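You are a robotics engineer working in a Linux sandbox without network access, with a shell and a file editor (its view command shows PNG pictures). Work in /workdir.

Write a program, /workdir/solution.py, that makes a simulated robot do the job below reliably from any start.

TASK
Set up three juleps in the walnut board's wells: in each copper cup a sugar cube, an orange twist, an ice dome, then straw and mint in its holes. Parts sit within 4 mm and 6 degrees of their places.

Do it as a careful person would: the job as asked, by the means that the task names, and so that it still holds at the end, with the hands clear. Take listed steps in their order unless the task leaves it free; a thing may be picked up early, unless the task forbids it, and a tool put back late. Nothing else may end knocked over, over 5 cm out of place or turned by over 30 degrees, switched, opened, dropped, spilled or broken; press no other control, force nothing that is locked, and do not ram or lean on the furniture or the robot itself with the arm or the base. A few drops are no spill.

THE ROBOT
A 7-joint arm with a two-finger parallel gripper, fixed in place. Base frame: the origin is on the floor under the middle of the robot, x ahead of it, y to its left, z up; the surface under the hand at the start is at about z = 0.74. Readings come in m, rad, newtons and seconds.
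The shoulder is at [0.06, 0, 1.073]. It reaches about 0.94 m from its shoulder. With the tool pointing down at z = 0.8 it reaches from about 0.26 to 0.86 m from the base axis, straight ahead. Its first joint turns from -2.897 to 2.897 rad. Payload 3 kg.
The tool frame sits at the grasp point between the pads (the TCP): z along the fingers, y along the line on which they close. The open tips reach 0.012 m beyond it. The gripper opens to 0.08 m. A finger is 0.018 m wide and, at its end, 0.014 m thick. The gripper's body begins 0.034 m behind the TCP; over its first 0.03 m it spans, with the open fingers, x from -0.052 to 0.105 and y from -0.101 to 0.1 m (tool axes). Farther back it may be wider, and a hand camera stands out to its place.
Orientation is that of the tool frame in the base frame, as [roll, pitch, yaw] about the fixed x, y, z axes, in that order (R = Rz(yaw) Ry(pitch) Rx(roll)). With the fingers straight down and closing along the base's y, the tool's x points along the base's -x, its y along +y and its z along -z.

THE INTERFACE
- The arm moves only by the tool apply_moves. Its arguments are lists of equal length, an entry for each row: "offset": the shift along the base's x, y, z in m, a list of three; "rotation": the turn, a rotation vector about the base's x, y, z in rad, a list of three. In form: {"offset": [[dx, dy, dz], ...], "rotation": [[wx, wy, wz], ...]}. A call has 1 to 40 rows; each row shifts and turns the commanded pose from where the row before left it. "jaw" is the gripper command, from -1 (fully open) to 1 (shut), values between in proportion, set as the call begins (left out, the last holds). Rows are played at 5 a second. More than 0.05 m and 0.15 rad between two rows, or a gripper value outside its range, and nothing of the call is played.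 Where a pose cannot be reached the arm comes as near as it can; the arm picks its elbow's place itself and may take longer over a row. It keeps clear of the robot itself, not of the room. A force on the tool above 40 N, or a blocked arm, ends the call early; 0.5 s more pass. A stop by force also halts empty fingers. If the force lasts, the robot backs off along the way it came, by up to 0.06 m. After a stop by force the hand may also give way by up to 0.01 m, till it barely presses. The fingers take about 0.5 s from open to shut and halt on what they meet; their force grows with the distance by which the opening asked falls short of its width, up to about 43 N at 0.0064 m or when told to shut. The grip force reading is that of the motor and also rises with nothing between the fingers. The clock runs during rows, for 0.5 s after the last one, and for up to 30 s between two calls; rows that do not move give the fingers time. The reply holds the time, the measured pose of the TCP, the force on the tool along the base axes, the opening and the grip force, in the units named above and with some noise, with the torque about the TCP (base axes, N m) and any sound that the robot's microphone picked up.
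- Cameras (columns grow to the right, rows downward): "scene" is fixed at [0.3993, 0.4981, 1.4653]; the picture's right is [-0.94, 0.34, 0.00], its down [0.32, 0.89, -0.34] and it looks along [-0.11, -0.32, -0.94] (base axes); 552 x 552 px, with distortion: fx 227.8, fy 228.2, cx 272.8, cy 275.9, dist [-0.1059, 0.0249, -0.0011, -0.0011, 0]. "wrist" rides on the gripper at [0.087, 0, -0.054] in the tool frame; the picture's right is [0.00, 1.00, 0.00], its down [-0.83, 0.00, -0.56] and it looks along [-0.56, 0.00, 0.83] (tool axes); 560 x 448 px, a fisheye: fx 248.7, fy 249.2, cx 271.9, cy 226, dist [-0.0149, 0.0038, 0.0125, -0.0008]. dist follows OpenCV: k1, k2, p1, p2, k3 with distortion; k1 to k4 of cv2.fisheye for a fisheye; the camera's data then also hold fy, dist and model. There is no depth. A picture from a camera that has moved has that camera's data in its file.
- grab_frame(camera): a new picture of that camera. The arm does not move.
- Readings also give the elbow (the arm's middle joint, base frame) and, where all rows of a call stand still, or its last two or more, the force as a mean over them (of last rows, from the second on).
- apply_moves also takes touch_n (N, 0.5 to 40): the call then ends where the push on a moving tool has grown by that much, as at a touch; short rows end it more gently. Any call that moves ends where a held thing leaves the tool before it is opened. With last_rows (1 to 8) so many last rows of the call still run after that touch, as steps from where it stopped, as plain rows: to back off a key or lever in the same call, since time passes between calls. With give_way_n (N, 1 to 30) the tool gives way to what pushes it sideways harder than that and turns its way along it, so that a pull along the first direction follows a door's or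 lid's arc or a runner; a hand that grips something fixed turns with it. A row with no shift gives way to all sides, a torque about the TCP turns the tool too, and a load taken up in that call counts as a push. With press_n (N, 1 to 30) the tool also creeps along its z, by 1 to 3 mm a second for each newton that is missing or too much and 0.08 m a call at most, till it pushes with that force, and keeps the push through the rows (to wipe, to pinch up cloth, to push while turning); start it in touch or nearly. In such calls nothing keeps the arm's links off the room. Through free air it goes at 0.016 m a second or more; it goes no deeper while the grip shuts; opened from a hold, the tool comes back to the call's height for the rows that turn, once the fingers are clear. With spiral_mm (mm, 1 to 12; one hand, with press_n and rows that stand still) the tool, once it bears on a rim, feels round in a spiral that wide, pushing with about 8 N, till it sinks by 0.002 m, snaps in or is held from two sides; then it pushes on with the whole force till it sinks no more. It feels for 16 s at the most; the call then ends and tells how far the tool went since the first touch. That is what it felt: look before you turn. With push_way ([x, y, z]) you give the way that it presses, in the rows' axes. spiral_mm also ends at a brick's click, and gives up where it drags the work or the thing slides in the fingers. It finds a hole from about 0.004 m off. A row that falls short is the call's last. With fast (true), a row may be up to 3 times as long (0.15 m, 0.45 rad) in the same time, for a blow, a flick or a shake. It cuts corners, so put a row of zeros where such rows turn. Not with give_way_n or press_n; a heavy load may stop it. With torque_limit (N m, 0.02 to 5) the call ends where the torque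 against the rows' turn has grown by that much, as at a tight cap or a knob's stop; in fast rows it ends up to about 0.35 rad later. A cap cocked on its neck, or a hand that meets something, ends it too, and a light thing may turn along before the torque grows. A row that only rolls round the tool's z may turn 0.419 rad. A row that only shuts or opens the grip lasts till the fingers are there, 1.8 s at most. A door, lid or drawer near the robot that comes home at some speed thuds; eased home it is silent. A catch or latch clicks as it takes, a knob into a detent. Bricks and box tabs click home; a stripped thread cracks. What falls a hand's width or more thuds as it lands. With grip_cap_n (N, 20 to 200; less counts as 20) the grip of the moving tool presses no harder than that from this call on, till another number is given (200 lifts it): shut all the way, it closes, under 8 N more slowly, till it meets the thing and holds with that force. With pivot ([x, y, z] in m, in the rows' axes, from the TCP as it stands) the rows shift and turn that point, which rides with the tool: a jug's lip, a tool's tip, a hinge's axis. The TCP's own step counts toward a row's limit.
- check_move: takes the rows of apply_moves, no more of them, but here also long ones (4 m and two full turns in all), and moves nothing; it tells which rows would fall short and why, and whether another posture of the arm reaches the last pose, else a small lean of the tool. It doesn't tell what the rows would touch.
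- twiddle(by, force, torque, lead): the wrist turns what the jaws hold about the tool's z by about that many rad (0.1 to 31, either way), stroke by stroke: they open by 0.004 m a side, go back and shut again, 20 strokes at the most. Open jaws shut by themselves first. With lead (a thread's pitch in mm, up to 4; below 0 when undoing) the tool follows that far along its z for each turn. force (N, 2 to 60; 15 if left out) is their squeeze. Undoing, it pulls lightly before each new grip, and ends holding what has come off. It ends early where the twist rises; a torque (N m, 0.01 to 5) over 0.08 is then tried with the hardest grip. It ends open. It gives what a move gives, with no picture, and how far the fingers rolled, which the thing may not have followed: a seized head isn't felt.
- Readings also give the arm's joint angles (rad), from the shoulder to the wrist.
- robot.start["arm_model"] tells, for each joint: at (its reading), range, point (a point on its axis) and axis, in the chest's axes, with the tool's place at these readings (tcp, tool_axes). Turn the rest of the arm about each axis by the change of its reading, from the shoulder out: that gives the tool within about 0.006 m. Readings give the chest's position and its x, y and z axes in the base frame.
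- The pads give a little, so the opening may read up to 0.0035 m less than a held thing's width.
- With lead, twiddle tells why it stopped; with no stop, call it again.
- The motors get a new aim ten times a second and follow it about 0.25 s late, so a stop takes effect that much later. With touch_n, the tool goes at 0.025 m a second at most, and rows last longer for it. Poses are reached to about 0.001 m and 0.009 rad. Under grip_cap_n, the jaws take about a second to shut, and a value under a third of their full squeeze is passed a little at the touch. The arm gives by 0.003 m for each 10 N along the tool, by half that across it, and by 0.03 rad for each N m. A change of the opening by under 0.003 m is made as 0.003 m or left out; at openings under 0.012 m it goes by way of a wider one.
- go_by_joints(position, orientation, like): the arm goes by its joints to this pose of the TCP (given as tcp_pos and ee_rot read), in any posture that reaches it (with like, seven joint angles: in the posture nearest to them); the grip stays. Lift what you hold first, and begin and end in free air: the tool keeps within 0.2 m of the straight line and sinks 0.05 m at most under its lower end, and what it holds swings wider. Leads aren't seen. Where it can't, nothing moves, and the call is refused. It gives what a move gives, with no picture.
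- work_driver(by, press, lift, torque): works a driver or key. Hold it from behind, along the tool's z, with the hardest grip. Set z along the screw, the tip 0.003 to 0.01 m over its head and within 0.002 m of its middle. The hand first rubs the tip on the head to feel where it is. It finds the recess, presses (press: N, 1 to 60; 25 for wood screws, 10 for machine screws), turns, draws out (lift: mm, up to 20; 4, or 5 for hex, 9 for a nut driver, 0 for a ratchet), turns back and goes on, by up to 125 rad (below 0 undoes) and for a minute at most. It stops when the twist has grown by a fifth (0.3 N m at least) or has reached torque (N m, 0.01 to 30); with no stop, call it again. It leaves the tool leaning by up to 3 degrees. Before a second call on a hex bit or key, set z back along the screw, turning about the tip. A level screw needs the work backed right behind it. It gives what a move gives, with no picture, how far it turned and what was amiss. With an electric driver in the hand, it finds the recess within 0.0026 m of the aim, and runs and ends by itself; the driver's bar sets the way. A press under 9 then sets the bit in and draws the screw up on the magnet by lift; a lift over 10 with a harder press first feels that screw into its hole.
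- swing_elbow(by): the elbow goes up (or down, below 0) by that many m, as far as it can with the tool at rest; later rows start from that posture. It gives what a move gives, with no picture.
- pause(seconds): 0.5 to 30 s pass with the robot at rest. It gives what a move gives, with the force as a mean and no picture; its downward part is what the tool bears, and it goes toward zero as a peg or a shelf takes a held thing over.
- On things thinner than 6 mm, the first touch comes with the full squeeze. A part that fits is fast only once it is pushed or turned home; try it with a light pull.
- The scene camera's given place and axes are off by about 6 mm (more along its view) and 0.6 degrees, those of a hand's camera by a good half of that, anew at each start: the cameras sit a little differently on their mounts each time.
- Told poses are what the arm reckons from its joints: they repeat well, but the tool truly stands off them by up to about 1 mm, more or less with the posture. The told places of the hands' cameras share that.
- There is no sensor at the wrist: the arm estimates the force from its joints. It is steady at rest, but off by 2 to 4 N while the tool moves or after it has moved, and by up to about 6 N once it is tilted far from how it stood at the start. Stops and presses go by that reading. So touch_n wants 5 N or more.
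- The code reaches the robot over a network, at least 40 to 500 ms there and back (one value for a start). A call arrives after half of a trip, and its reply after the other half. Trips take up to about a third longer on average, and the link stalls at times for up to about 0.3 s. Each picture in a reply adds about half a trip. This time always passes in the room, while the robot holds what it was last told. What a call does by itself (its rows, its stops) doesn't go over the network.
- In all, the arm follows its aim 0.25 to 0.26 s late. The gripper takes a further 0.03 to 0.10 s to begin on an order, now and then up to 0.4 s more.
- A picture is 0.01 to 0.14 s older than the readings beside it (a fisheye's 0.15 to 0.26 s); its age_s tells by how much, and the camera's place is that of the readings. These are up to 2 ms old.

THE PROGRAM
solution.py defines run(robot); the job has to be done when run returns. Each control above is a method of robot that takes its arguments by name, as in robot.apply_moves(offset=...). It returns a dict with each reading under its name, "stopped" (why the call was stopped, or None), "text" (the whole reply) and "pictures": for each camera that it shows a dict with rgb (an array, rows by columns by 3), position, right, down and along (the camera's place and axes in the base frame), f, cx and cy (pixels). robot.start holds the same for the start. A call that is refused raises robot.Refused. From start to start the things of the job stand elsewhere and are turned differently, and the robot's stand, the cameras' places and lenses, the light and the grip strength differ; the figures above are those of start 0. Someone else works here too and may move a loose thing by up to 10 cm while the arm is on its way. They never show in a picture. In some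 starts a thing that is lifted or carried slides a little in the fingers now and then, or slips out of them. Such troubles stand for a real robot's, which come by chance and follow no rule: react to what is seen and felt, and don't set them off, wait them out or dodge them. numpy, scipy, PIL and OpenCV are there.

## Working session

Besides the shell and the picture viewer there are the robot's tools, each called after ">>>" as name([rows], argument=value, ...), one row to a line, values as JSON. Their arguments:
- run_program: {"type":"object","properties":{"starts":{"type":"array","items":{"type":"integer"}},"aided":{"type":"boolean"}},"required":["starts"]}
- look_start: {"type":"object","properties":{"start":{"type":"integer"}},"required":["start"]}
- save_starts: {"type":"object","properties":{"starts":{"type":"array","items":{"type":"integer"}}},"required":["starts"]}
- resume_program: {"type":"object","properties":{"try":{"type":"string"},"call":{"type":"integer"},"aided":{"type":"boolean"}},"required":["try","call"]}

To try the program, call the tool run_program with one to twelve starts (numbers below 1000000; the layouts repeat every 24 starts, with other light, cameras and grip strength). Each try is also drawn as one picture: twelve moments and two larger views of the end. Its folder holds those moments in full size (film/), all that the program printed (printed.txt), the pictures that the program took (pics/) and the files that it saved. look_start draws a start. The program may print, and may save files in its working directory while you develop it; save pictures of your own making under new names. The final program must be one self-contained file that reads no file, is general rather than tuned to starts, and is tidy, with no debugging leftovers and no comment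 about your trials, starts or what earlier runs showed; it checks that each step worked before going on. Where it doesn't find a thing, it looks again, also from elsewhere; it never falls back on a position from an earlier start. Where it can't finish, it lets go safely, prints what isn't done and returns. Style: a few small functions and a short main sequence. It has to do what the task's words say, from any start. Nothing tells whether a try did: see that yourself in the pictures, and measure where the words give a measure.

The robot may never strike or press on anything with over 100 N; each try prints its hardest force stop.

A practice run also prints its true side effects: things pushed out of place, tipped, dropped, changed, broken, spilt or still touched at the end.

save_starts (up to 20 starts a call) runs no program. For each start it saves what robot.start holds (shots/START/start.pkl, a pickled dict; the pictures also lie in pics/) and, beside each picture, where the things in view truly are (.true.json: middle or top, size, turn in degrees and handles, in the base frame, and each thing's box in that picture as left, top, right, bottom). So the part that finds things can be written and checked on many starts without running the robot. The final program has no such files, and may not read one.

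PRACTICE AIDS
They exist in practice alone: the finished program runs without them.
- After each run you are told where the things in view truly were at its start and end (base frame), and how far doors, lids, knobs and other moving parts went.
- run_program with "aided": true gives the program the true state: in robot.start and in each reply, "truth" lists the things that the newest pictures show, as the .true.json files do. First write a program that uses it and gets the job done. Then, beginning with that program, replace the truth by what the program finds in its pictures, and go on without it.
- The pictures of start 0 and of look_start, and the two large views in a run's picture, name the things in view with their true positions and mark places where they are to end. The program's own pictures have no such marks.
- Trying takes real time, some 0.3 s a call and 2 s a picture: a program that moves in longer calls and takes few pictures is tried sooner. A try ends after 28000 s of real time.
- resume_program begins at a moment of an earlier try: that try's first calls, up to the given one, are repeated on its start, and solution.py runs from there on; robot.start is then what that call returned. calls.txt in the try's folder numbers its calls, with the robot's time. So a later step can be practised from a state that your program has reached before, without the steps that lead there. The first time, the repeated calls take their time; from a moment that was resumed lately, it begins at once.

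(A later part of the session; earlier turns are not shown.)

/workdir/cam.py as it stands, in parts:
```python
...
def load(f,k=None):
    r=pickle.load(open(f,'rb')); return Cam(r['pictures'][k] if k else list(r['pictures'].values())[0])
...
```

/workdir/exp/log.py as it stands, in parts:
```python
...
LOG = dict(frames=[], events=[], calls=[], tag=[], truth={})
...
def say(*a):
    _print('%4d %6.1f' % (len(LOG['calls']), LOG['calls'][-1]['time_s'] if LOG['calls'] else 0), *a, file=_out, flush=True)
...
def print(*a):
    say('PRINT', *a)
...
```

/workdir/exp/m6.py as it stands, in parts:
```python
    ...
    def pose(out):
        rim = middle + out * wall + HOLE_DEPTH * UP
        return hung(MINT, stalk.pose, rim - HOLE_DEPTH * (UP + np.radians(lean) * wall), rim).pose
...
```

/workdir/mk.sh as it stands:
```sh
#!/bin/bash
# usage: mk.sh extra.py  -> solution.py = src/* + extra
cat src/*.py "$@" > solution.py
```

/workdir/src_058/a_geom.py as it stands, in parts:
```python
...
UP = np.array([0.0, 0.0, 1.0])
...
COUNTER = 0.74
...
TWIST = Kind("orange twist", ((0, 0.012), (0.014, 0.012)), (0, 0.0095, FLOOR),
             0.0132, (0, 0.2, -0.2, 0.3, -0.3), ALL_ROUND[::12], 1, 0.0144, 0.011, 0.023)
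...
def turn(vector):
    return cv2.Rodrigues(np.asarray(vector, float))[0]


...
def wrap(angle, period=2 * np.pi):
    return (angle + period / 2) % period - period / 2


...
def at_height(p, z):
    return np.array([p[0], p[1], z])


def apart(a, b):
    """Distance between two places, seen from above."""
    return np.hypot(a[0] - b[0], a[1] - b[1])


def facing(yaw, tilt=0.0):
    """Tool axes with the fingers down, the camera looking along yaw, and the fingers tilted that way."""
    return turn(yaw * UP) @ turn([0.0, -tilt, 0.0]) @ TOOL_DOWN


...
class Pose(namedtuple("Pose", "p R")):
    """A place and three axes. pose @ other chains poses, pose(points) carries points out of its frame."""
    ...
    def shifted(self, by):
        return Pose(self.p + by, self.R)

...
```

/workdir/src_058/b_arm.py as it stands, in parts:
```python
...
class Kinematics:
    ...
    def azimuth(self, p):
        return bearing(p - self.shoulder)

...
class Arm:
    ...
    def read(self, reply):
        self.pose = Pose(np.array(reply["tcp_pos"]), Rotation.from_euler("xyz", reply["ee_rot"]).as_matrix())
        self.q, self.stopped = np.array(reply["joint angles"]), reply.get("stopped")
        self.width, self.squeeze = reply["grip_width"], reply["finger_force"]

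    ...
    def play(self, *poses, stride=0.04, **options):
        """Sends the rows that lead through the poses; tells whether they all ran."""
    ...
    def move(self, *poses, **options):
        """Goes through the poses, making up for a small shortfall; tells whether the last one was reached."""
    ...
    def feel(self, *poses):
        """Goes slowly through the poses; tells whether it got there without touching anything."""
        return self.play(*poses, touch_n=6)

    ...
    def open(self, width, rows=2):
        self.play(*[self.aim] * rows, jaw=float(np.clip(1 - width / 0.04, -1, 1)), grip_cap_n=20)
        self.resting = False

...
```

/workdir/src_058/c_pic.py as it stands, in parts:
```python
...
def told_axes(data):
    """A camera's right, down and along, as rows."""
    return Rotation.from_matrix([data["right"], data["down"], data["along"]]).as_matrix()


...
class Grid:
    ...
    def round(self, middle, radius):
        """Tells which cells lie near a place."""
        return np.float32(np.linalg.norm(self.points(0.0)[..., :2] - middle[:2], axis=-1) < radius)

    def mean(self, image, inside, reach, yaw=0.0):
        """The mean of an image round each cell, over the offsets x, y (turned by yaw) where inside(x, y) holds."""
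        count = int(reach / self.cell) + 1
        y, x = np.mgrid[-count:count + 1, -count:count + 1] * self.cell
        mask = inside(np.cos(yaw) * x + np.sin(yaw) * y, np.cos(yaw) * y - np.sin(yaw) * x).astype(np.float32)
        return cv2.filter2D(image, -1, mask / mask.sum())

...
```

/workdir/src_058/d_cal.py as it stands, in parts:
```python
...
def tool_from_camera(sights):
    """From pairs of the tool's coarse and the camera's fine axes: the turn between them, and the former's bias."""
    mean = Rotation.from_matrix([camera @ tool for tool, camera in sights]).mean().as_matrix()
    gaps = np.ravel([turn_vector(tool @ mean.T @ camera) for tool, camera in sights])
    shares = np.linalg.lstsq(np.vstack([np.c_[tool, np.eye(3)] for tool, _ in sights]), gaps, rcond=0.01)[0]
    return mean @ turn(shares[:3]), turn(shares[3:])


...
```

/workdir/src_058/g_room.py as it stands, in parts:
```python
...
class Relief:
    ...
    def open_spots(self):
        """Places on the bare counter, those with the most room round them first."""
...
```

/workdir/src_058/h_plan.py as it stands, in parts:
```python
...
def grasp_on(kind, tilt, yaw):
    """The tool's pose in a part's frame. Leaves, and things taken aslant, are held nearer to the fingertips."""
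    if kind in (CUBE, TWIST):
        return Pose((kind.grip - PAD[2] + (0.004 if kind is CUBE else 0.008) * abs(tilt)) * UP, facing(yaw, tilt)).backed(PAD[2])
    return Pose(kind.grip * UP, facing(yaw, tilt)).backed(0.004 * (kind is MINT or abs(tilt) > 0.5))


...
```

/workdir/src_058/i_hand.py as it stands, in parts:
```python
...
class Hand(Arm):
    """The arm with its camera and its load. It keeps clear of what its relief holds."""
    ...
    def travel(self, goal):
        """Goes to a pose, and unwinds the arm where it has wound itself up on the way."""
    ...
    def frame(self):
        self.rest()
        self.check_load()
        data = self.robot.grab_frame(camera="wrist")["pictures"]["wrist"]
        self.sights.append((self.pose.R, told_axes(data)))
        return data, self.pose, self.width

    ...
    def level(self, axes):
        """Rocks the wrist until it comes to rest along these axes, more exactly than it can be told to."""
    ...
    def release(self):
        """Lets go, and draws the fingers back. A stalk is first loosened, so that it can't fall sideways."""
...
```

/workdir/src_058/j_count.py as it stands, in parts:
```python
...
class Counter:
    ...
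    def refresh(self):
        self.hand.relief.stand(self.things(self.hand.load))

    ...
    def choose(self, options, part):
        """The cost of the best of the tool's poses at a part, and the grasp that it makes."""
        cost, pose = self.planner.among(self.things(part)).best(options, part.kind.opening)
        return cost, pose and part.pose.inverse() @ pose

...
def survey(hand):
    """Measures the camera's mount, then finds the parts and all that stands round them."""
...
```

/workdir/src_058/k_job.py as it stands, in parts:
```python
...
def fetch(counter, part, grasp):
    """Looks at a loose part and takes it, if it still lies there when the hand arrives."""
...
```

```bash
cd /workdir; cat > t172.py <<'E'
from dev import *
rows=[]
for d in sorted(glob.glob('runs/0[345]*_start*')):
    if not os.path.exists(d+'/log.txt') or 'held drop_in' not in open(d+'/log.txt').read(): continue
    try: L=pickle.load(open(d+'/log.pkl','rb'))
    except Exception: continue
    F=L['frames']
    for i,f in enumerate(F):
        if f['load']=='orange twist' and f['tag'].endswith('drop_in') and i+1<len(F) and F[i+1]['load'] is None:
            tw=[t for t in f['truth'] if 'twist' in t['name'] and np.linalg.norm(np.array(t['centre'])-f['p'])<0.02]
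            if not tw: continue
            tw=tw[0]; c0=np.array(tw['centre'])
            aft=None
            for g in F[i+1:i+5]:
                a=[t for t in g['truth'] if 'twist' in t['name'] and apart(t['centre'],c0)<0.03]
                if a: aft=a[0]; G=g; break
            if aft is None: continue
            cup=[t for t in G['truth']+f['truth'] if 'cup' in t['name'] and apart(t['centre'],c0)<0.03]
            pre=[t for g in F[max(0,i-400):i] for t in g['truth'] if 'cube' in t['name'] and apart(t['centre'],c0)<0.04 and t['centre'][2]<0.77]
            if not cup or not pre: continue
            A=turn(np.radians(tw['yaw'])*UP); cc=np.array(cup[0]['centre'])
            sg=np.sign(((c0-cc)@A)[1]); A=A@np.diag([sg,sg,1])
            cube=((np.array(pre[-1]['centre'])-cc)@A)[:2]*1e3
            if cube[1]>-7.4 or tw['tilt']>3: continue
            j=i
            while F[j]['load']: j-=1
            M=tool_from_camera(L['sights'])[0]
            Rt=told_axes(f['cam']).T@M; Rp=told_axes(F[j]['cam']).T@M
            up=Rt@Rp.T@UP; lv=(up@A)[:2]*1e3; tl=(-Rt[:,2]@A)[:2]*1e3
            off=((c0-f['p'])@A)*1e3
            rows.append((aft['tilt'],d[5:],tw['tilt'],((c0-cc)@A)[:2]*1e3,((np.array(aft['centre'])-c0)@A)[:2]*1e3,wrap(aft['yaw']-tw['yaw'],360),lv,tl,off,f['width']*1e3,(Rt[:,0]@A)[0]))
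rows.sort(key=lambda r:abs(r[6][1]))
for r in rows:
    if r[0]>5 or abs(r[6][1])>5 or np.hypot(*r[4])>2.4: print('%3d %-13s t%d at %5.1f %5.1f moved %5.1f %5.1f yaw %3d lev %5.1f %5.1f tool %6.1f %5.1f off %4.1f %4.1f %4.1f w %.1f %2.0f'%(r[0],r[1],r[2],*r[3],*r[4],r[5],*r[6],*r[7],*r[8],r[9],r[10]))
print(len(rows))
a=np.array([[r[0]>5,abs(r[6][1]),abs(r[7][1]),r[2],np.hypot(*r[4]),abs(r[5]),abs(r[6][0]),np.hypot(abs(r[3][0])+12,r[3][1]+8)] for r in rows])
for c,n,bins in((1,'true roll',[0,1,2,4,6,9,30]),(2,'tool roll',[0,1,2,4,6,30]),(6,'pitch',[0,1,2,4,6,30]),(3,'t',[0,1,2,4]),(7,'corner',[0,20.5,21,21.5,22,22.5,30])):
    print(n,[(lo,int(a[m,0].sum()),int(m.sum()),round(a[m,4].mean(),1),round(a[m,5].mean(),1)) for lo,hi in zip(bins,bins[1:]) for m in [(a[:,c]>=lo)&(a[:,c]<hi)] if m.any()])
E
python3 t172.py 2>&1 | sed -e 's/np.float64//g'
```

```text
 60 043_start108  t0 at  -0.4   8.5 moved  -1.4  -0.1 yaw   6 lev  -3.5   0.7 tool   -6.2   3.3 off  1.2 -0.6 -6.4 w 14.4 -1
 60 055_start73   t0 at   0.7   9.2 moved   1.4  -4.2 yaw  -3 lev  -1.1  -2.2 tool   -3.4   4.2 off  1.1  0.4 -5.8 w 14.7 -1
 73 059_start154  t0 at  -0.0   8.1 moved   1.9  -1.2 yaw  -8 lev   5.0   2.5 tool    4.7   7.0 off  1.6 -0.2 -6.9 w 15.0 -1
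 60 059_start144  t1 at   0.7   7.8 moved  -0.0  -2.8 yaw   0 lev   2.4   3.6 tool    2.4  -1.4 off  0.8 -0.6 -6.2 w 14.9 -1
 60 059_start148  t1 at   0.6   8.5 moved  -0.7   0.8 yaw  -1 lev  -1.8  -4.1 tool   -7.7  -6.8 off  1.5 -0.2 -5.4 w 14.8 -1
 60 059_start150  t0 at  -1.7   9.1 moved  -2.1  -3.9 yaw   1 lev   2.2  -4.5 tool    5.8  -1.3 off  1.8  0.3 -7.1 w 14.6 -1
  0 059_start155  t0 at   0.9   9.2 moved   0.0   0.0 yaw   0 lev   2.9  -5.0 tool    0.3  -2.3 off  1.8 -0.2 -8.4 w 14.2  1
  0 059_start147  t0 at  -0.1   8.5 moved   0.0   0.0 yaw   0 lev   1.8   5.1 tool   -0.6  -2.0 off  1.1 -0.3 -9.1 w 14.4 -1
  0 047_start137  t0 at   1.0   8.0 moved   0.0   0.0 yaw   0 lev   4.5   5.2 tool    8.0   3.3 off  2.3 -0.8 -7.1 w 14.6 -1
  0 043_start110  t0 at   0.9  10.6 moved   0.0   0.0 yaw   0 lev  -0.7  -5.3 tool    0.8  -2.6 off  1.1 -0.1 -9.0 w 14.6 -1
  0 055_start113  t0 at   1.0   9.0 moved   0.0   0.0 yaw  -3 lev   3.1   5.4 tool    4.2   0.8 off  0.1 -0.1 -5.7 w 14.8 -1
  0 059_start150  t0 at   2.2   9.0 moved  -0.0  -1.0 yaw  -1 lev   2.9  -5.5 tool    6.8  -3.3 off  3.0  0.4 -6.4 w 14.4  1
  0 051_start118  t0 at   0.6   8.2 moved   0.2  -1.0 yaw   2 lev  -5.0  -5.5 tool   -4.8  -5.1 off  1.5 -0.4 -6.0 w 14.6 -1
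  0 055_start142  t1 at   1.7   8.4 moved   0.0   0.0 yaw  -4 lev   0.4  -5.5 tool   -0.4  -3.8 off  2.1 -0.3 -5.8 w 14.3  1
  0 051_start114  t0 at   1.7   8.1 moved   0.0   0.0 yaw   0 lev   0.4   5.6 tool    0.7   4.9 off  2.5 -0.1 -10.2 w 14.5  1
  0 059_start149  t2 at   0.0   8.0 moved  -0.0  -2.0 yaw   0 lev   3.0   5.7 tool    8.2   1.7 off  0.4  0.3 -7.0 w 14.2 -1
  0 059_start153  t0 at   1.6  10.1 moved  -0.9  -3.0 yaw   0 lev  -2.1   5.9 tool   -4.8  -1.4 off  2.6  0.3 -6.0 w 15.0 -1
  0 055_start21   t0 at   0.5   9.2 moved  -2.1  -0.7 yaw   0 lev   0.6  -6.0 tool   -0.3  -2.8 off -0.4  1.3 -6.8 w 14.2 -1
  0 055_start114  t1 at   0.7   9.0 moved   0.0   0.0 yaw  -1 lev   4.6   6.0 tool    2.9   2.8 off  1.4 -0.2 -8.0 w 14.5 -1
  0 043_start106  t0 at  -1.8  10.3 moved  -1.4  -2.9 yaw   8 lev   1.1  -6.0 tool   -0.9  -2.5 off -1.2  0.0 -7.1 w 14.4 -1
  0 055_start74   t1 at   2.1   9.2 moved  -0.7  -0.7 yaw  -3 lev   0.1   6.2 tool    2.1   1.1 off  3.0 -0.1 -8.6 w 14.4  1
  0 059_start151  t0 at   0.1   8.0 moved  -0.0  -1.0 yaw   0 lev   3.0  -6.3 tool   -3.2   2.3 off  2.2 -0.1 -10.0 w 14.6 -1
  0 051_start131  t0 at   0.2   9.9 moved   0.0   0.0 yaw   0 lev   1.6  -6.4 tool   -1.2  -4.0 off  0.0  0.6 -9.4 w 14.8  1
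 60 059_start145  t1 at   0.0   8.5 moved   0.0   1.4 yaw  -3 lev   1.0   6.4 tool   -1.5   8.9 off  0.5 -0.8 -10.1 w 14.5 -1
  0 055_start74   t0 at  -0.0   9.9 moved   0.0   0.0 yaw   0 lev   1.6  -6.4 tool    0.4  -3.9 off  1.8  0.1 -8.9 w 14.1 -1
  0 043_start109  t0 at   0.0  10.6 moved  -0.2  -2.8 yaw  -1 lev  -0.7  -6.7 tool   -5.7   0.6 off  0.4  0.3 -9.5 w 14.7 -1
  0 055_start142  t1 at   1.6   9.4 moved   0.0   0.0 yaw   0 lev   2.6  -6.9 tool    4.9  -1.0 off  2.7  0.2 -9.2 w 14.1  1
  0 050_start100  t1 at  -3.4   8.8 moved   0.8  -0.6 yaw   7 lev  -0.6  -7.0 tool   -3.7  -0.7 off  2.8 -0.1 -8.3 w 14.3 -1
  0 051_start131  t0 at   0.2   9.9 moved   0.0   0.0 yaw   0 lev   1.1   7.0 tool   -0.9   5.0 off  0.9  0.8 -8.5 w 14.8 -1
  0 059_start146  t1 at   0.7   9.2 moved   0.0   0.0 yaw   0 lev   0.8  -7.1 tool    0.1  -4.7 off  2.5 -0.2 -9.0 w 14.3 -1
  0 051_start114  t0 at  -0.5   9.0 moved   0.9   1.1 yaw   0 lev   0.4   7.3 tool    4.4   7.5 off  1.3  0.5 -9.2 w 14.5 -1
  0 043_start102  t0 at  -0.7   9.0 moved   0.0   0.0 yaw   2 lev   0.8  -7.4 tool   -0.3  -5.2 off  1.9 -0.5 -8.9 w 14.0 -1
  0 051_start112  t1 at   0.9   9.0 moved   0.0   0.0 yaw   1 lev   6.8  -7.4 tool    4.8  -5.3 off  0.2 -0.2 -10.3 w 14.3  1
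  0 055_start142  t0 at   1.6   9.4 moved   0.0   0.0 yaw   0 lev  -3.0  -7.8 tool   -5.7  -3.6 off  1.5 -0.2 -6.0 w 14.3 -1
  0 051_start113  t1 at   1.0   9.0 moved   0.0   0.0 yaw   0 lev   1.1   8.5 tool    0.6   2.2 off  0.3 -0.5 -9.7 w 14.3  1
  0 059_start151  t1 at   0.2   9.0 moved   0.0   0.0 yaw   0 lev  -1.7   8.5 tool    1.8   1.5 off  1.1 -0.3 -10.2 w 14.6 -1
  0 047_start132  t0 at   0.2   9.2 moved   0.0   0.0 yaw   1 lev  -2.1   8.9 tool    5.5   2.7 off  2.2  0.5 -9.6 w 14.4 -1
  0 059_start153  t1 at   0.9   8.0 moved   0.0   0.0 yaw   0 lev   4.4   9.6 tool   -1.5   5.9 off  2.5 -1.0 -8.8 w 14.6 -1
  0 051_start118  t1 at   0.4   9.2 moved   0.0   0.0 yaw   0 lev  -3.4  10.6 tool   -6.6   4.2 off  2.3  0.0 -10.5 w 14.6  1
  0 051_start115  t1 at  -1.0  10.0 moved   1.0  -2.0 yaw  11 lev  -4.6 -11.4 tool   -4.2  -6.8 off  1.9 -0.3 -10.0 w 14.3 -1
122
true roll [(0, 1, 27, (0.4), (1.1)), (1, 0, 15, (0.4), (0.5)), (2, 3, 36, (0.6), (1.2)), (4, 2, 23, (0.8), (0.7)), (6, 1, 18, (0.7), (1.4)), (9, 0, 3, (0.7), (3.7))]
tool roll [(0, 0, 36, (0.5), (0.6)), (1, 2, 27, (0.8), (1.6)), (2, 1, 31, (0.5), (1.1)), (4, 1, 20, (0.4), (0.8)), (6, 3, 8, (1.2), (3.1))]
pitch [(0, 0, 41, (0.5), (1.0)), (1, 3, 28, (0.4), (0.9)), (2, 3, 35, (0.8), (0.8)), (4, 1, 15, (0.6), (2.5)), (6, 0, 3, (1.1), (2.0))]
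t [(0, 4, 96, (0.5), (1.0)), (1, 3, 23, (0.6), (1.7)), (2, 0, 3, (1.3), (0.0))]
corner [(0, 3, 21, (0.7), (0.9)), (20.5, 2, 19, (0.4), (0.6)), (21, 1, 40, (0.3), (0.7)), (21.5, 1, 19, (0.6), (1.0)), (22, 0, 14, (0.7), (1.7)), (22.5, 0, 9, (1.6), (4.1))]
```

```bash
cd /workdir; cat > exp/n1.py <<'E'

def _run(robot):
    hand = Hand(robot); counter = survey(hand); rng = np.random.default_rng(int(abs(counter.board.foot[0]) * 1e6))
    part = min((p for p in counter.loose if p.kind is TWIST), key=lambda p: counter.choose([(p.pose @ grasp_on(TWIST, 0, y), 0.0) for y in TWIST.sides], p)[0])
    grasp = counter.choose([(part.pose @ grasp_on(TWIST, 0, y), 0.0) for y in TWIST.sides], part)[1]
    fetch(counter, part, grasp)
    spots = hand.relief.open_spots()[:12]
    spot = min(spots, key=lambda s: abs(apart(s, hand.joints.shoulder) - 0.5))
    az = hand.joints.azimuth(spot)
    home = Pose(at_height(spot, COUNTER + 0.0132), facing(az + 0.3))
    hand.travel(home.shifted(0.03 * UP)); hand.feel(home); hand.release(); counter.loose.remove(part); counter.refresh()
    def twist():
        return min((t for t in LOG['T'] if 'twist' in t['name']), key=lambda t: apart(t['centre'], hand.pose.p))
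    def true_axes():
        return told_axes(LOG['frames'][-1]['cam']).T @ tool_from_camera(hand.sights)[0]
    hand.frame(); t0 = time.time(); out = LOG['drops'] = []
    while time.time() - t0 < 800:
        try:
            t = twist()
            if apart(t['centre'], spot) > 0.08: break
            depth, fast, pinch, lev = rng.choice([0.0062, 0.0085]), rng.random() < 0.5, rng.choice([0.011, 0.0128]), rng.random() < 0.25
            yaw = np.radians(t['yaw']); yaw = az + 0.8 + wrap(yaw - az - 0.8, np.pi)
            goal = Pose(at_height(t['centre'], COUNTER + 0.007 + depth), facing(yaw))
            hand.open(0.026, rows=1)
            hand.move(goal.shifted(0.02 * UP), goal, goal, stride=0.025)
            hand.open(pinch); hand.play(hand.aim)
            hand.frame(); Rp = true_axes(); w0 = hand.width
            top = Pose(at_height(spot, COUNTER + 0.083 + 0.0135) + rng.uniform(-0.01, 0.01, 3) * [1, 1, 0.1], facing(az + 0.8 + rng.uniform(-0.8, 0.8)))
            hand.move(goal.shifted(0.03 * UP), top.shifted(0.02 * UP), *[top.shifted(0.02 * UP)] * 30, top, top, top)
            if lev: hand.level(top.R)
            hand.frame(); Rt = true_axes(); a = twist(); w, f, p = hand.width, hand.squeeze, hand.pose.p
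            if fast: hand.play(hand.aim, hand.aim, jaw=0.2, grip_cap_n=200)
            else: hand.open(TWIST.width + 0.005)
            hand.frame(); b = twist()
            out.append(dict(depth=depth, fast=fast, pinch=pinch, lev=lev, Rp=Rp, Rt=Rt, before=t, held=a, after=b, w0=w0, w=w, f=f, p=p))
            say('DROPPED', depth, fast, pinch, lev, t['tilt'], a['tilt'], b['tilt'], (np.array(b['centre']) - a['centre']) @ Rt * 1e3, b['yaw'] - a['yaw'])
        except Trouble as e: say('T', e)
E
./mk.sh exp/log.py exp/n1.py; python3 -c "import solution"; rm -f log.txt
```

```text
(no output)
```

>>> run_program(starts=[144,145,148,150,154,147], aided=true)

```text
start 144: the program ran to its end; ended at 1201 s after 876 calls; force stops 2, the hardest at 40 N; side effects: none; picture: runs/060_start144/film.png
truly, at the start (base frame, m): walnut serving board middle [0.359, 0.505, 0.751], turned -45.0 degrees; copper julep cup middle [0.257, 0.393, 0.787], turned 1.0 degrees; white sugar cube middle [0.515, 0.318, 0.751], turned -47.0 degrees; orange twist middle [0.546, 0.284, 0.751], turned -53.0 degrees; crushed ice dome middle [0.389, 0.632, 0.784], turned -44.0 degrees; black paper straw middle [0.626, 0.495, 0.808], turned -40.0 degrees; mint stalk middle [0.386, 0.177, 0.749], turned 53.0 degrees; copper julep cup middle [0.07, 0.505, 0.787], turned -133.0 degrees; white sugar cube middle [0.549, 0.35, 0.751], turned -40.0 degrees; orange twist middle [0.581, 0.316, 0.751], turned -47.0 degrees; crushed ice dome middle [0.452, 0.571, 0.784], turned -44.0 degrees; black paper straw middle [0.664, 0.463, 0.808], turned -40.0 degrees; mint stalk middle [0.751, 0.5, 0.749], turned -64.0 degrees; copper julep cup middle [0.338, 0.747, 0.787], turned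 -44.0 degrees; white sugar cube middle [0.584, 0.382, 0.751], turned -33.0 degrees; orange twist middle [0.615, 0.348, 0.751], turned -41.0 degrees
truly, at the end (base frame, m): walnut serving board middle [0.359, 0.505, 0.751], turned -45.0 degrees; copper julep cup middle [0.257, 0.393, 0.787], turned 1.0 degrees; white sugar cube middle [0.515, 0.318, 0.751], turned -47.0 degrees; orange twist middle [0.546, 0.284, 0.751], turned -53.0 degrees; crushed ice dome middle [0.389, 0.632, 0.784], turned -44.0 degrees; black paper straw middle [0.626, 0.495, 0.808], turned -40.0 degrees; mint stalk middle [0.386, 0.177, 0.749], turned 53.0 degrees; copper julep cup middle [0.07, 0.505, 0.787], turned -133.0 degrees; white sugar cube middle [0.549, 0.35, 0.751], turned -40.0 degrees; orange twist middle [0.546, 0.115, 0.747], turned 47.0 degrees; crushed ice dome middle [0.452, 0.571, 0.784], turned -44.0 degrees; black paper straw middle [0.664, 0.463, 0.808], turned -40.0 degrees; mint stalk middle [0.751, 0.5, 0.749], turned -64.0 degrees; copper julep cup middle [0.338, 0.747, 0.787], turned -44.0 degrees; white sugar cube middle [0.584, 0.382, 0.751], turned -33.0 degrees; orange twist middle [0.615, 0.348, 0.751], turned -41.0 degrees

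start 145: the program ran to its end; ended at 1263 s after 849 calls; force stops 0; side effects: none; picture: runs/060_start145/film.png
truly, at the start (base frame, m): walnut serving board middle [0.346, 0.516, 0.751], turned -45.0 degrees; copper julep cup middle [0.128, 0.607, 0.787], turned -133.0 degrees; white sugar cube middle [0.483, 0.354, 0.751], turned -38.0 degrees; orange twist middle [0.52, 0.326, 0.751], turned -44.0 degrees; crushed ice dome middle [0.327, 0.692, 0.784], turned -46.0 degrees; black paper straw middle [0.593, 0.544, 0.808], turned -45.0 degrees; mint stalk middle [0.361, 0.283, 0.749], turned -71.0 degrees; copper julep cup middle [0.327, 0.833, 0.787], turned -37.0 degrees; white sugar cube middle [0.512, 0.391, 0.751], turned -31.0 degrees; orange twist middle [0.548, 0.363, 0.751], turned -38.0 degrees; crushed ice dome middle [0.389, 0.629, 0.784], turned -46.0 degrees; black paper straw middle [0.629, 0.508, 0.808], turned -45.0 degrees; mint stalk middle [0.27, 0.414, 0.749], turned -160.0 degrees; copper julep cup middle [0.433, 0.734, 0.787], turned 125.0 degrees; white sugar cube middle [0.541, 0.428, 0.751], turned -24.0 degrees; orange twist middle [0.577, 0.4, 0.751], turned -32.0 degrees
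truly, at the end (base frame, m): walnut serving board middle [0.346, 0.516, 0.751], turned -45.0 degrees; copper julep cup middle [0.128, 0.607, 0.787], turned -133.0 degrees; white sugar cube middle [0.483, 0.353, 0.751], turned -38.0 degrees; orange twist middle [0.519, 0.325, 0.751], turned -44.0 degrees; crushed ice dome middle [0.327, 0.692, 0.784], turned -46.0 degrees; black paper straw middle [0.593, 0.544, 0.808], turned -45.0 degrees; mint stalk middle [0.361, 0.283, 0.749], turned -71.0 degrees; copper julep cup middle [0.327, 0.833, 0.787], turned -37.0 degrees; white sugar cube middle [0.511, 0.39, 0.751], turned -31.0 degrees; orange twist middle [0.345, 0.347, 0.747], turned 92.0 degrees; crushed ice dome middle [0.389, 0.629, 0.784], turned -46.0 degrees; black paper straw middle [0.629, 0.508, 0.808], turned -45.0 degrees; mint stalk middle [0.27, 0.414, 0.749], turned -160.0 degrees; copper julep cup middle [0.433, 0.734, 0.787], turned 125.0 degrees; white sugar cube middle [0.54, 0.427, 0.751], turned -24.0 degrees; orange twist middle [0.577, 0.399, 0.751], turned -32.0 degrees

start 148: the program ran to its end; ended at 380 s after 202 calls; force stops 7, the hardest at 78 N; side effects: gp cherry02 tipped; gp olive20 tipped; gp olive22 tipped; gp cherry32 tipped; gp cherry32 was pushed out of place; gp olive22 was pushed out of place; picture: runs/060_start148/film.png
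truly, at the start (base frame, m): walnut serving board middle [0.136, 0.569, 0.751], turned -131.0 degrees; copper julep cup middle [0.076, 0.782, 0.787], turned -175.0 degrees; white sugar cube middle [0.261, 0.444, 0.751], turned -32.0 degrees; orange twist middle [0.3, 0.419, 0.751], turned -38.0 degrees; crushed ice dome middle [0.252, 0.78, 0.784], turned -45.0 degrees; black paper straw middle [0.498, 0.664, 0.808], turned -54.0 degrees; mint stalk middle [0.402, 0.443, 0.749], turned 150.0 degrees; copper julep cup middle [-0.044, 0.709, 0.787], turned -87.0 degrees; white sugar cube middle [0.287, 0.483, 0.751], turned -25.0 degrees; orange twist middle [0.325, 0.459, 0.751], turned -32.0 degrees; crushed ice dome middle [0.315, 0.718, 0.784], turned -45.0 degrees; black paper straw middle [0.528, 0.623, 0.808], turned -54.0 degrees; mint stalk middle [0.468, 0.583, 0.78], turned -175.0 degrees; copper julep cup middle [0.187, 0.844, 0.787], turned 48.0 degrees; white sugar cube middle [0.312, 0.523, 0.751], turned -18.0 degrees; orange twist middle [0.351, 0.498, 0.751], turned -26.0 degrees
truly, at the end (base frame, m): walnut serving board middle [0.136, 0.569, 0.751], turned -131.0 degrees; copper julep cup middle [0.076, 0.782, 0.787], turned -175.0 degrees; white sugar cube middle [0.261, 0.444, 0.751], turned -32.0 degrees; orange twist middle [0.3, 0.419, 0.751], turned -38.0 degrees; crushed ice dome middle [0.252, 0.78, 0.784], turned -45.0 degrees; black paper straw middle [0.498, 0.664, 0.808], turned -54.0 degrees; mint stalk middle [0.398, 0.445, 0.749], turned 153.0 degrees; copper julep cup middle [-0.044, 0.709, 0.787], turned -87.0 degrees; white sugar cube middle [0.287, 0.483, 0.751], turned -25.0 degrees; orange twist middle [0.381, 0.507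, 0.755], turned -167.0 degrees; crushed ice dome middle [0.315, 0.718, 0.784], turned -45.0 degrees; black paper straw middle [0.528, 0.623, 0.808], turned -54.0 degrees; mint stalk middle [0.468, 0.583, 0.78], turned -175.0 degrees; copper julep cup middle [0.187, 0.844, 0.787], turned 48.0 degrees; white sugar cube middle [0.312, 0.523, 0.751], turned -18.0 degrees; orange twist middle [0.351, 0.498, 0.751], turned -26.0 degrees

start 150: the program ran to its end; ended at 1265 s after 831 calls; force stops 1, the hardest at 40 N; side effects: none; picture: runs/060_start150/film.png
truly, at the start (base frame, m): walnut serving board middle [0.436, 0.186, 0.751], turned -178.0 degrees; copper julep cup middle [0.425, 0.31, 0.787], turned 74.0 degrees; white sugar cube middle [0.528, 0.044, 0.751], turned -86.0 degrees; orange twist middle [0.532, -0.002, 0.751], turned -92.0 degrees; crushed ice dome middle [0.665, 0.322, 0.784], turned -93.0 degrees; black paper straw middle [0.741, 0.036, 0.808], turned -88.0 degrees; mint stalk middle [0.468, 0.052, 0.749], turned -3.0 degrees; copper julep cup middle [0.758, 0.155, 0.787], turned 89.0 degrees; white sugar cube middle [0.575, 0.047, 0.751], turned -79.0 degrees; orange twist middle [0.579, 0.001, 0.751], turned -86.0 degrees; crushed ice dome middle [0.661, 0.234, 0.784], turned -93.0 degrees; black paper straw middle [0.742, -0.014, 0.808], turned -88.0 degrees; mint stalk middle [0.864, -0.062, 0.8], turned -89.0 degrees; copper julep cup middle [0.758, 0.418, 0.787], turned -169.0 degrees; white sugar cube middle [0.622, 0.05, 0.751], turned -72.0 degrees; orange twist middle [0.625, 0.004, 0.751], turned -80.0 degrees
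truly, at the end (base frame, m): walnut serving board middle [0.436, 0.186, 0.751], turned -178.0 degrees; copper julep cup middle [0.425, 0.31, 0.787], turned 74.0 degrees; white sugar cube middle [0.528, 0.044, 0.751], turned -86.0 degrees; orange twist middle [0.532, -0.002, 0.751], turned -92.0 degrees; crushed ice dome middle [0.665, 0.322, 0.784], turned -93.0 degrees; black paper straw middle [0.741, 0.036, 0.808], turned -88.0 degrees; mint stalk middle [0.468, 0.052, 0.749], turned -3.0 degrees; copper julep cup middle [0.758, 0.155, 0.787], turned 89.0 degrees; white sugar cube middle [0.575, 0.047, 0.751], turned -79.0 degrees; orange twist middle [0.355, -0.329, 0.747], turned 21.0 degrees; crushed ice dome middle [0.661, 0.234, 0.784], turned -93.0 degrees; black paper straw middle [0.742, -0.014, 0.808], turned -88.0 degrees; mint stalk middle [0.864, -0.062, 0.8], turned -89.0 degrees; copper julep cup middle [0.758, 0.418, 0.787], turned -169.0 degrees; white sugar cube middle [0.622, 0.05, 0.751], turned -72.0 degrees; orange twist middle [0.625, 0.004, 0.751], turned -80.0 degrees

start 154: the program ran to its end; ended at 1200 s after 809 calls; force stops 1, the hardest at 40 N; side effects: none; picture: runs/060_start154/film.png
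truly, at the start (base frame, m): walnut serving board middle [0.461, 0.079, 0.751], turned 7.0 degrees; copper julep cup middle [0.528, 0.343, 0.787], turned 29.0 degrees; white sugar cube middle [0.55, -0.063, 0.751], turned -86.0 degrees; orange twist middle [0.553, -0.109, 0.751], turned -92.0 degrees; crushed ice dome middle [0.68, 0.223, 0.784], turned -90.0 degrees; black paper straw middle [0.77, -0.058, 0.808], turned -82.0 degrees; mint stalk middle [0.59, 0.252, 0.749], turned -61.0 degrees; copper julep cup middle [0.443, 0.244, 0.787], turned 143.0 degrees; white sugar cube middle [0.597, -0.06, 0.751], turned -79.0 degrees; orange twist middle [0.6, -0.106, 0.751], turned -86.0 degrees; crushed ice dome middle [0.68, 0.135, 0.784], turned -90.0 degrees; black paper straw middle [0.777, -0.108, 0.808], turned -82.0 degrees; mint stalk middle [0.402, -0.078, 0.749], turned -89.0 degrees; copper julep cup middle [0.777, 0.204, 0.787], turned 91.0 degrees; white sugar cube middle [0.644, -0.057, 0.751], turned -72.0 degrees; orange twist middle [0.647, -0.103, 0.751], turned -80.0 degrees
truly, at the end (base frame, m): 
CRASH

start 147: the program ran to its end; ended at 421 s after 318 calls; force stops 0; side effects: none; picture: runs/060_start147/film.png
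truly, at the start (base frame, m): walnut serving board middle [0.522, 0.43, 0.751], turned -46.0 degrees; copper julep cup middle [0.37, 0.58, 0.787], turned 157.0 degrees; white sugar cube middle [0.646, 0.272, 0.751], turned -49.0 degrees; orange twist middle [0.677, 0.237, 0.751], turned -55.0 degrees; crushed ice dome middle [0.53, 0.579, 0.784], turned -43.0 degrees; black paper straw middle [0.812, 0.428, 0.808], turned -51.0 degrees; mint stalk middle [0.684, 0.58, 0.749], turned -104.0 degrees; copper julep cup middle [0.382, 0.378, 0.787], turned -136.0 degrees; white sugar cube middle [0.682, 0.303, 0.751], turned -42.0 degrees; orange twist middle [0.712, 0.268, 0.751], turned -49.0 degrees; crushed ice dome middle [0.594, 0.519, 0.784], turned -43.0 degrees; black paper straw middle [0.844, 0.389, 0.808], turned -51.0 degrees; mint stalk middle [0.487, 0.282, 0.749], turned 0.0 degrees; copper julep cup middle [0.474, 0.717, 0.787], turned -16.0 degrees; white sugar cube middle [0.717, 0.334, 0.751], turned -35.0 degrees; orange twist middle [0.748, 0.299, 0.751], turned -43.0 degrees
truly, at the end (base frame, m): 
CRASH
```

```bash
cd /workdir; for s in 144 145 148 150 154 147; do echo "$s $(grep -c DROPPED runs/060_start$s/log.txt) $(grep -E 'Error' runs/060_start$s/log.txt | tail -1)"; done; grep DROPPED runs/060_start145/log.txt | head -12; cat > t173.py <<'E'
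from dev import *
D=[]
for d in sorted(glob.glob('runs/%s_start*'%sys.argv[1])):
    if d.endswith('148'): continue
    for x in pickle.load(open(d+'/log.pkl','rb')).get('drops',[]):
        b,a,t=x['after'],x['held'],x['before']
        if a['centre'][2]<0.8: continue
        x['roll']=abs(b['tilt']-t['tilt'])>10; x['mv']=(np.array(b['centre'])-a['centre'])@x['Rt']*1e3; x['dy']=abs(wrap(b['yaw']-a['yaw'],180))
        x['t']=abs(a['tilt']-t['tilt']); x['run']=d[-3:]; x['t0']=t['tilt']
        x['troll']=abs(x['Rt'][2,1])*1e3; up=x['Rt']@x['Rp'].T@UP; x['r']=abs(up@x['Rt'][:,1]-x['Rt'][2,1]*0)*1e3
        lv=(up-UP)@x['Rt']*1e3; x['pitch'],x['r']=abs(lv[0]),abs(lv[1]); x['z']=(x['p'][2]-a['centre'][2])*1e3
        D.append(x)
print(len(D),sum(x['roll'] for x in D))
def by(name,f):
    ks=sorted(set(f(x) for x in D))
    print(name,' | '.join('%s: %d/%d mv %.1f yaw %.1f'%(k,sum(x['roll'] for x in S),len(S),np.mean([np.hypot(*x['mv'][:2]) for x in S]),np.mean([x['dy'] for x in S])) for k in ks for S in [[x for x in D if f(x)==k]]))
for k in ('depth','fast','pinch','lev','run','t0'): by(k,lambda x:x[k])
by('t',lambda x:min(x['t'],3))
for k in ('troll','r','pitch'): by(k,lambda x:int(np.digitize(x[k],[1.5,3,6])))
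by('z',lambda x:int(x['z']))
by('d,f',lambda x:(float(x['depth']),bool(x['fast'])))
E
python3 t173.py 060
```

```text
144 40 
145 40 
148 8 
150 43 
154 53 ValueError: min() iterable argument is empty
147 9 ValueError: min() iterable argument is empty
 116  195.6 DROPPED 0.0085 True 0.0128 False 0 0 0 [-0.3  0.  81. ] 0.0
 127  213.9 DROPPED 0.0062 False 0.011 False 0 1 0 [ 0.1  0.1 84. ] 0.0
 139  234.7 DROPPED 0.0062 False 0.011 False 0 0 0 [-0.1  0.1 83. ] 0.0
 171  275.4 DROPPED 0.0085 False 0.011 True 0 0 0 [-0.   0.1 80. ] 0.0
 214  326.0 DROPPED 0.0085 False 0.011 True 0 0 0 [ 0.  -0.1 82. ] 0.0
 225  344.4 DROPPED 0.0062 False 0.011 False 0 0 0 [-0.1  0.4 83. ] 0.0
 236  363.3 DROPPED 0.0062 False 0.0128 False 0 0 0 [-0.2  0.3 83. ] 0.0
 248  382.9 DROPPED 0.0085 False 0.011 False 0 0 0 [-0.3 -0.1 82. ] 0.0
 259  401.8 DROPPED 0.0062 True 0.011 False 0 0 60 [ 0.4 39.2 84.1] -1.0
 271  422.2 DROPPED 0.0062 False 0.0128 False 60 60 60 [ 0.   0.1 84. ] 0.0
 282  440.7 DROPPED 0.0085 True 0.0128 False 60 48 120 [ -0.2 -26.4  79.9] 0.0
 293  459.3 DROPPED 0.0085 False 0.011 False 120 120 120 [-0.4 -0.8 80. ] 0.0
182 20
depth 0.0062: 17/92 mv 7.3 yaw 1.2 | 0.0085: 3/90 mv 1.0 yaw 0.1
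fast False: 11/100 mv 4.2 yaw 0.5 | True: 9/82 mv 4.2 yaw 0.8
pinch 0.011: 13/99 mv 4.8 yaw 0.7 | 0.0128: 7/83 mv 3.5 yaw 0.6
lev False: 17/146 mv 4.8 yaw 0.7 | True: 3/36 mv 1.9 yaw 0.6
run 144: 4/38 mv 3.9 yaw 0.3 | 145: 4/40 mv 2.9 yaw 0.3 | 147: 2/9 mv 6.6 yaw 0.6 | 150: 2/43 mv 1.6 yaw 0.5 | 154: 8/52 mv 7.1 yaw 1.3
t0 0: 7/86 mv 2.8 yaw 0.3 | 60: 4/12 mv 8.1 yaw 1.2 | 120: 9/84 mv 5.1 yaw 0.9
t 0: 9/158 mv 2.8 yaw 0.6 | 1: 2/11 mv 4.5 yaw 0.6 | 3: 9/13 mv 21.2 yaw 1.5
troll 0: 9/90 mv 3.5 yaw 0.6 | 1: 8/52 mv 5.7 yaw 0.8 | 2: 3/34 mv 4.3 yaw 0.6 | 3: 0/6 mv 0.8 yaw 0.3
r 0: 9/83 mv 3.7 yaw 0.7 | 1: 8/51 mv 5.7 yaw 0.9 | 2: 3/44 mv 3.7 yaw 0.4 | 3: 0/4 mv 0.4 yaw 0.2
pitch 0: 8/76 mv 3.5 yaw 0.9 | 1: 8/61 mv 5.0 yaw 0.4 | 2: 4/42 mv 4.4 yaw 0.5 | 3: 0/3 mv 1.6 yaw 2.0
z 3: 0/1 mv 18.2 yaw 0.0 | 4: 1/4 mv 7.8 yaw 3.0 | 5: 5/39 mv 4.7 yaw 0.9 | 6: 10/44 mv 8.9 yaw 1.4 | 7: 2/24 mv 2.9 yaw 0.1 | 8: 1/58 mv 0.6 yaw 0.1 | 9: 1/12 mv 3.0 yaw 0.2
d,f (0.0062, False): 10/50 mv 7.7 yaw 0.9 | (0.0062, True): 7/42 mv 6.8 yaw 1.4 | (0.0085, False): 1/50 mv 0.7 yaw 0.1 | (0.0085, True): 2/40 mv 1.5 yaw 0.2
```

```bash
cd /workdir; cat >> t173.py <<'E'
for x in sorted(D,key=lambda x:x['depth']):
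    if x['roll'] or x['t']>1 or (x['depth']>0.007 and np.hypot(*x['mv'][:2])>1.2): print(x['run'],x['depth'],int(x['fast']),x['pinch'],'tilt',x['t0'],x['held']['tilt'],x['after']['tilt'],'z %.1f w %.1f %.1f f %.0f'%(x['z'],x['w0']*1e3,x['w']*1e3,x['f']),'mv',x['mv'][:2].round(1),'off',((np.array(x['held']['centre'])-x['p'])@x['Rt']*1e3)[:2].round(1))
print('good widths',[(d,p,np.round(np.percentile([x['w']*1e3 for x in D if not x['roll'] and x['depth']==d and x['pinch']==p],[5,50,95]),1)) for d in (0.0062,0.0085) for p in (0.011,0.0128)])
E
python3 t173.py 060 | tail -n +14; grep -n "def hand_skin" -A22 src/g_room.py
```

```text
144 0.0062 0 0.0128 tilt 0 8 120 z 7.6 w 15.1 15.1 f 7 mv [-0.9 33.2] off [0.9 0.3]
144 0.0062 1 0.0128 tilt 0 30 0 z 4.6 w 14.3 14.3 f 1 mv [ 4.  -4.4] off [ 2.1 -0.1]
144 0.0062 0 0.011 tilt 120 114 0 z 5.7 w 14.6 14.6 f 13 mv [-0.4 32.3] off [-0.  -0.4]
144 0.0062 1 0.011 tilt 0 6 120 z 5.6 w 14.6 14.6 f 12 mv [-0.6 32.7] off [ 0.8 -0.1]
144 0.0062 0 0.011 tilt 120 120 0 z 7.0 w 14.9 14.9 f 14 mv [ -0.4 -31.8] off [0.3 0.3]
145 0.0062 1 0.011 tilt 0 0 60 z 6.4 w 14.9 14.5 f 15 mv [ 0.4 39.2] off [-0.6  0.5]
145 0.0062 0 0.011 tilt 120 103 60 z 4.2 w 14.5 13.9 f 14 mv [  4.3 -23.5] off [-1.4  0.7]
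147 0.0062 0 0.011 tilt 120 124 180 z 6.0 w 14.6 14.4 f 16 mv [  0.2 -40.1] off [-0.1  0.4]
150 0.0062 1 0.011 tilt 0 4 0 z 5.3 w 14.6 14.6 f 13 mv [-0.1  0.3] off [ 1.6 -0.3]
150 0.0062 1 0.011 tilt 0 1 120 z 6.1 w 14.6 14.6 f 12 mv [ 0.1 16. ] off [-0.  0.]
150 0.0062 0 0.011 tilt 120 120 0 z 5.6 w 14.6 14.6 f 13 mv [-0.  33.1] off [-0.8 -0.1]
154 0.0062 1 0.0128 tilt 60 60 120 z 5.9 w 15.4 15.4 f 7 mv [ -1.1 -27.7] off [-0.6  0.5]
154 0.0062 0 0.0128 tilt 120 120 60 z 6.9 w 15.4 15.4 f 7 mv [  0.7 -26.8] off [1.1 0.8]
154 0.0062 1 0.011 tilt 60 60 120 z 6.0 w 15.0 14.7 f 12 mv [  3.9 -24.6] off [-0.   0.4]
154 0.0062 1 0.0128 tilt 120 121 0 z 6.0 w 15.4 15.2 f 7 mv [ 0.4 30. ] off [0.5 0.9]
154 0.0062 0 0.0128 tilt 0 0 120 z 6.5 w 15.4 15.4 f 7 mv [-0.2 32.8] off [0.5 0.3]
154 0.0062 0 0.0128 tilt 120 131 120 z 4.3 w 15.2 15.0 f 6 mv [ 0.2 -0.8] off [-0.7  0.2]
154 0.0062 1 0.011 tilt 120 103 120 z 3.9 w 14.7 14.3 f 9 mv [-0.8 18.2] off [0.5 0.8]
154 0.0062 1 0.011 tilt 120 120 0 z 6.2 w 15.0 14.7 f 11 mv [  0.4 -32.2] off [-1.2  0.5]
154 0.0062 0 0.011 tilt 0 4 120 z 5.5 w 14.7 14.7 f 12 mv [ 1.4 34.9] off [-0.4  0.7]
154 0.0062 0 0.011 tilt 120 120 180 z 6.4 w 14.7 14.7 f 12 mv [ -1.2 -42.2] off [-0.6  0.6]
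144 0.0085 1 0.0128 tilt 0 0 0 z 8.6 w 15.1 15.1 f 7 mv [-1.3 -0.1] off [0.4 0.1]
145 0.0085 1 0.0128 tilt 60 48 120 z 9.8 w 14.9 14.5 f 9 mv [ -0.2 -26.4] off [-0.4  0.2]
145 0.0085 0 0.011 tilt 60 60 60 z 9.2 w 14.5 14.5 f 14 mv [-2.  -0.3] off [0.3 0.4]
145 0.0085 1 0.0128 tilt 60 60 60 z 9.0 w 14.9 14.9 f 8 mv [0.4 1.4] off [0.8 0.3]
145 0.0085 0 0.011 tilt 60 38 120 z 8.9 w 14.5 13.9 f 11 mv [ -0.2 -10.3] off [-1.3  0.2]
145 0.0085 1 0.011 tilt 120 120 120 z 8.6 w 14.5 14.5 f 13 mv [0.6 1.1] off [-0.4  0.2]
145 0.0085 0 0.011 tilt 120 120 120 z 8.6 w 14.5 14.5 f 16 mv [1.3 0.4] off [-0.   0.2]
147 0.0085 1 0.0128 tilt 0 19 120 z 6.2 w 14.4 14.4 f 6 mv [ 3.  15.9] off [-0.5  0.7]
147 0.0085 1 0.0128 tilt 120 120 120 z 9.5 w 15.0 15.0 f 8 mv [-1.4 -0.6] off [0.1 0.8]
154 0.0085 0 0.0128 tilt 120 120 120 z 9.7 w 15.2 15.2 f 6 mv [1.6 0.3] off [-0.2  0.3]
154 0.0085 0 0.011 tilt 120 120 120 z 8.7 w 14.5 14.5 f 11 mv [-1.4  0.3] off [0.1 0.4]
154 0.0085 1 0.0128 tilt 120 120 120 z 8.1 w 15.2 15.2 f 6 mv [ 1.4 -0.1] off [0.  0.7]
154 0.0085 0 0.0128 tilt 120 120 120 z 8.5 w 15.0 15.0 f 7 mv [1.5 0.2] off [0.2 0.6]
good widths [(0.0062, 0.011, array([14.4, 14.6, 15. ])), (0.0062, 0.0128, array([14.8, 15.1, 15.4])), (0.0085, 0.011, array([14.4, 14.5, 14.7])), (0.0085, 0.0128, array([14.9, 15. , 15.2]))]
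55:def hand_skin(width):
56-    """Points on the fingers, the gripper's body, the camera and the wrist, in the tool frame."""
57-    boxes = [([-0.021, -0.102, -0.044], [0.021, 0.102, -0.034], 0.005),
58-             ([-0.032, -0.104, -0.1], [0.032, 0.104, -0.042], 0.006),
59-             ([-0.052, -0.021, -0.085], [0.11, 0.021, -0.041], 0.006)]
60-    for side in (-1, 1):
61-        for back, front, thick in ((0.002, FINGERTIP, 0.015), (-0.01, 0.002, 0.02), (-0.034, -0.01, 0.026)):
62-            boxes.append(([-PAD[0], side * width / 2, back], [PAD[0], side * (width / 2 + thick), front], 0.004))
63-    wrist = [radius * circle(40) - back * UP for back, radius in zip(np.arange(0.1, 0.3, 0.01), [0.047] * 5 + [0.062] * 15)]
64-    return np.vstack([box_skin(*box) for box in boxes] + wrist)
65-
66-
67-def tray_rim(parts, margin, height):
68-    """Points on the rim of the low tray in which these parts lie."""
69-    if len(parts) < 2:
70-        return np.zeros((0, 3))
71-    middle, size, angle = cv2.minAreaRect(np.float32([part.foot[:2] for part in parts]))
72-    half = np.r_[np.divide(size, 2) + margin, 0.0]
73-    points = box_skin(-half, half, 0.0015)
74-    points = points[(np.abs(points) > half - 0.005)[:, :2].any(1)]
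75-    return Pose(at_height(middle, COUNTER + height), turn(np.radians(angle) * UP))(points)
76-
77-
```

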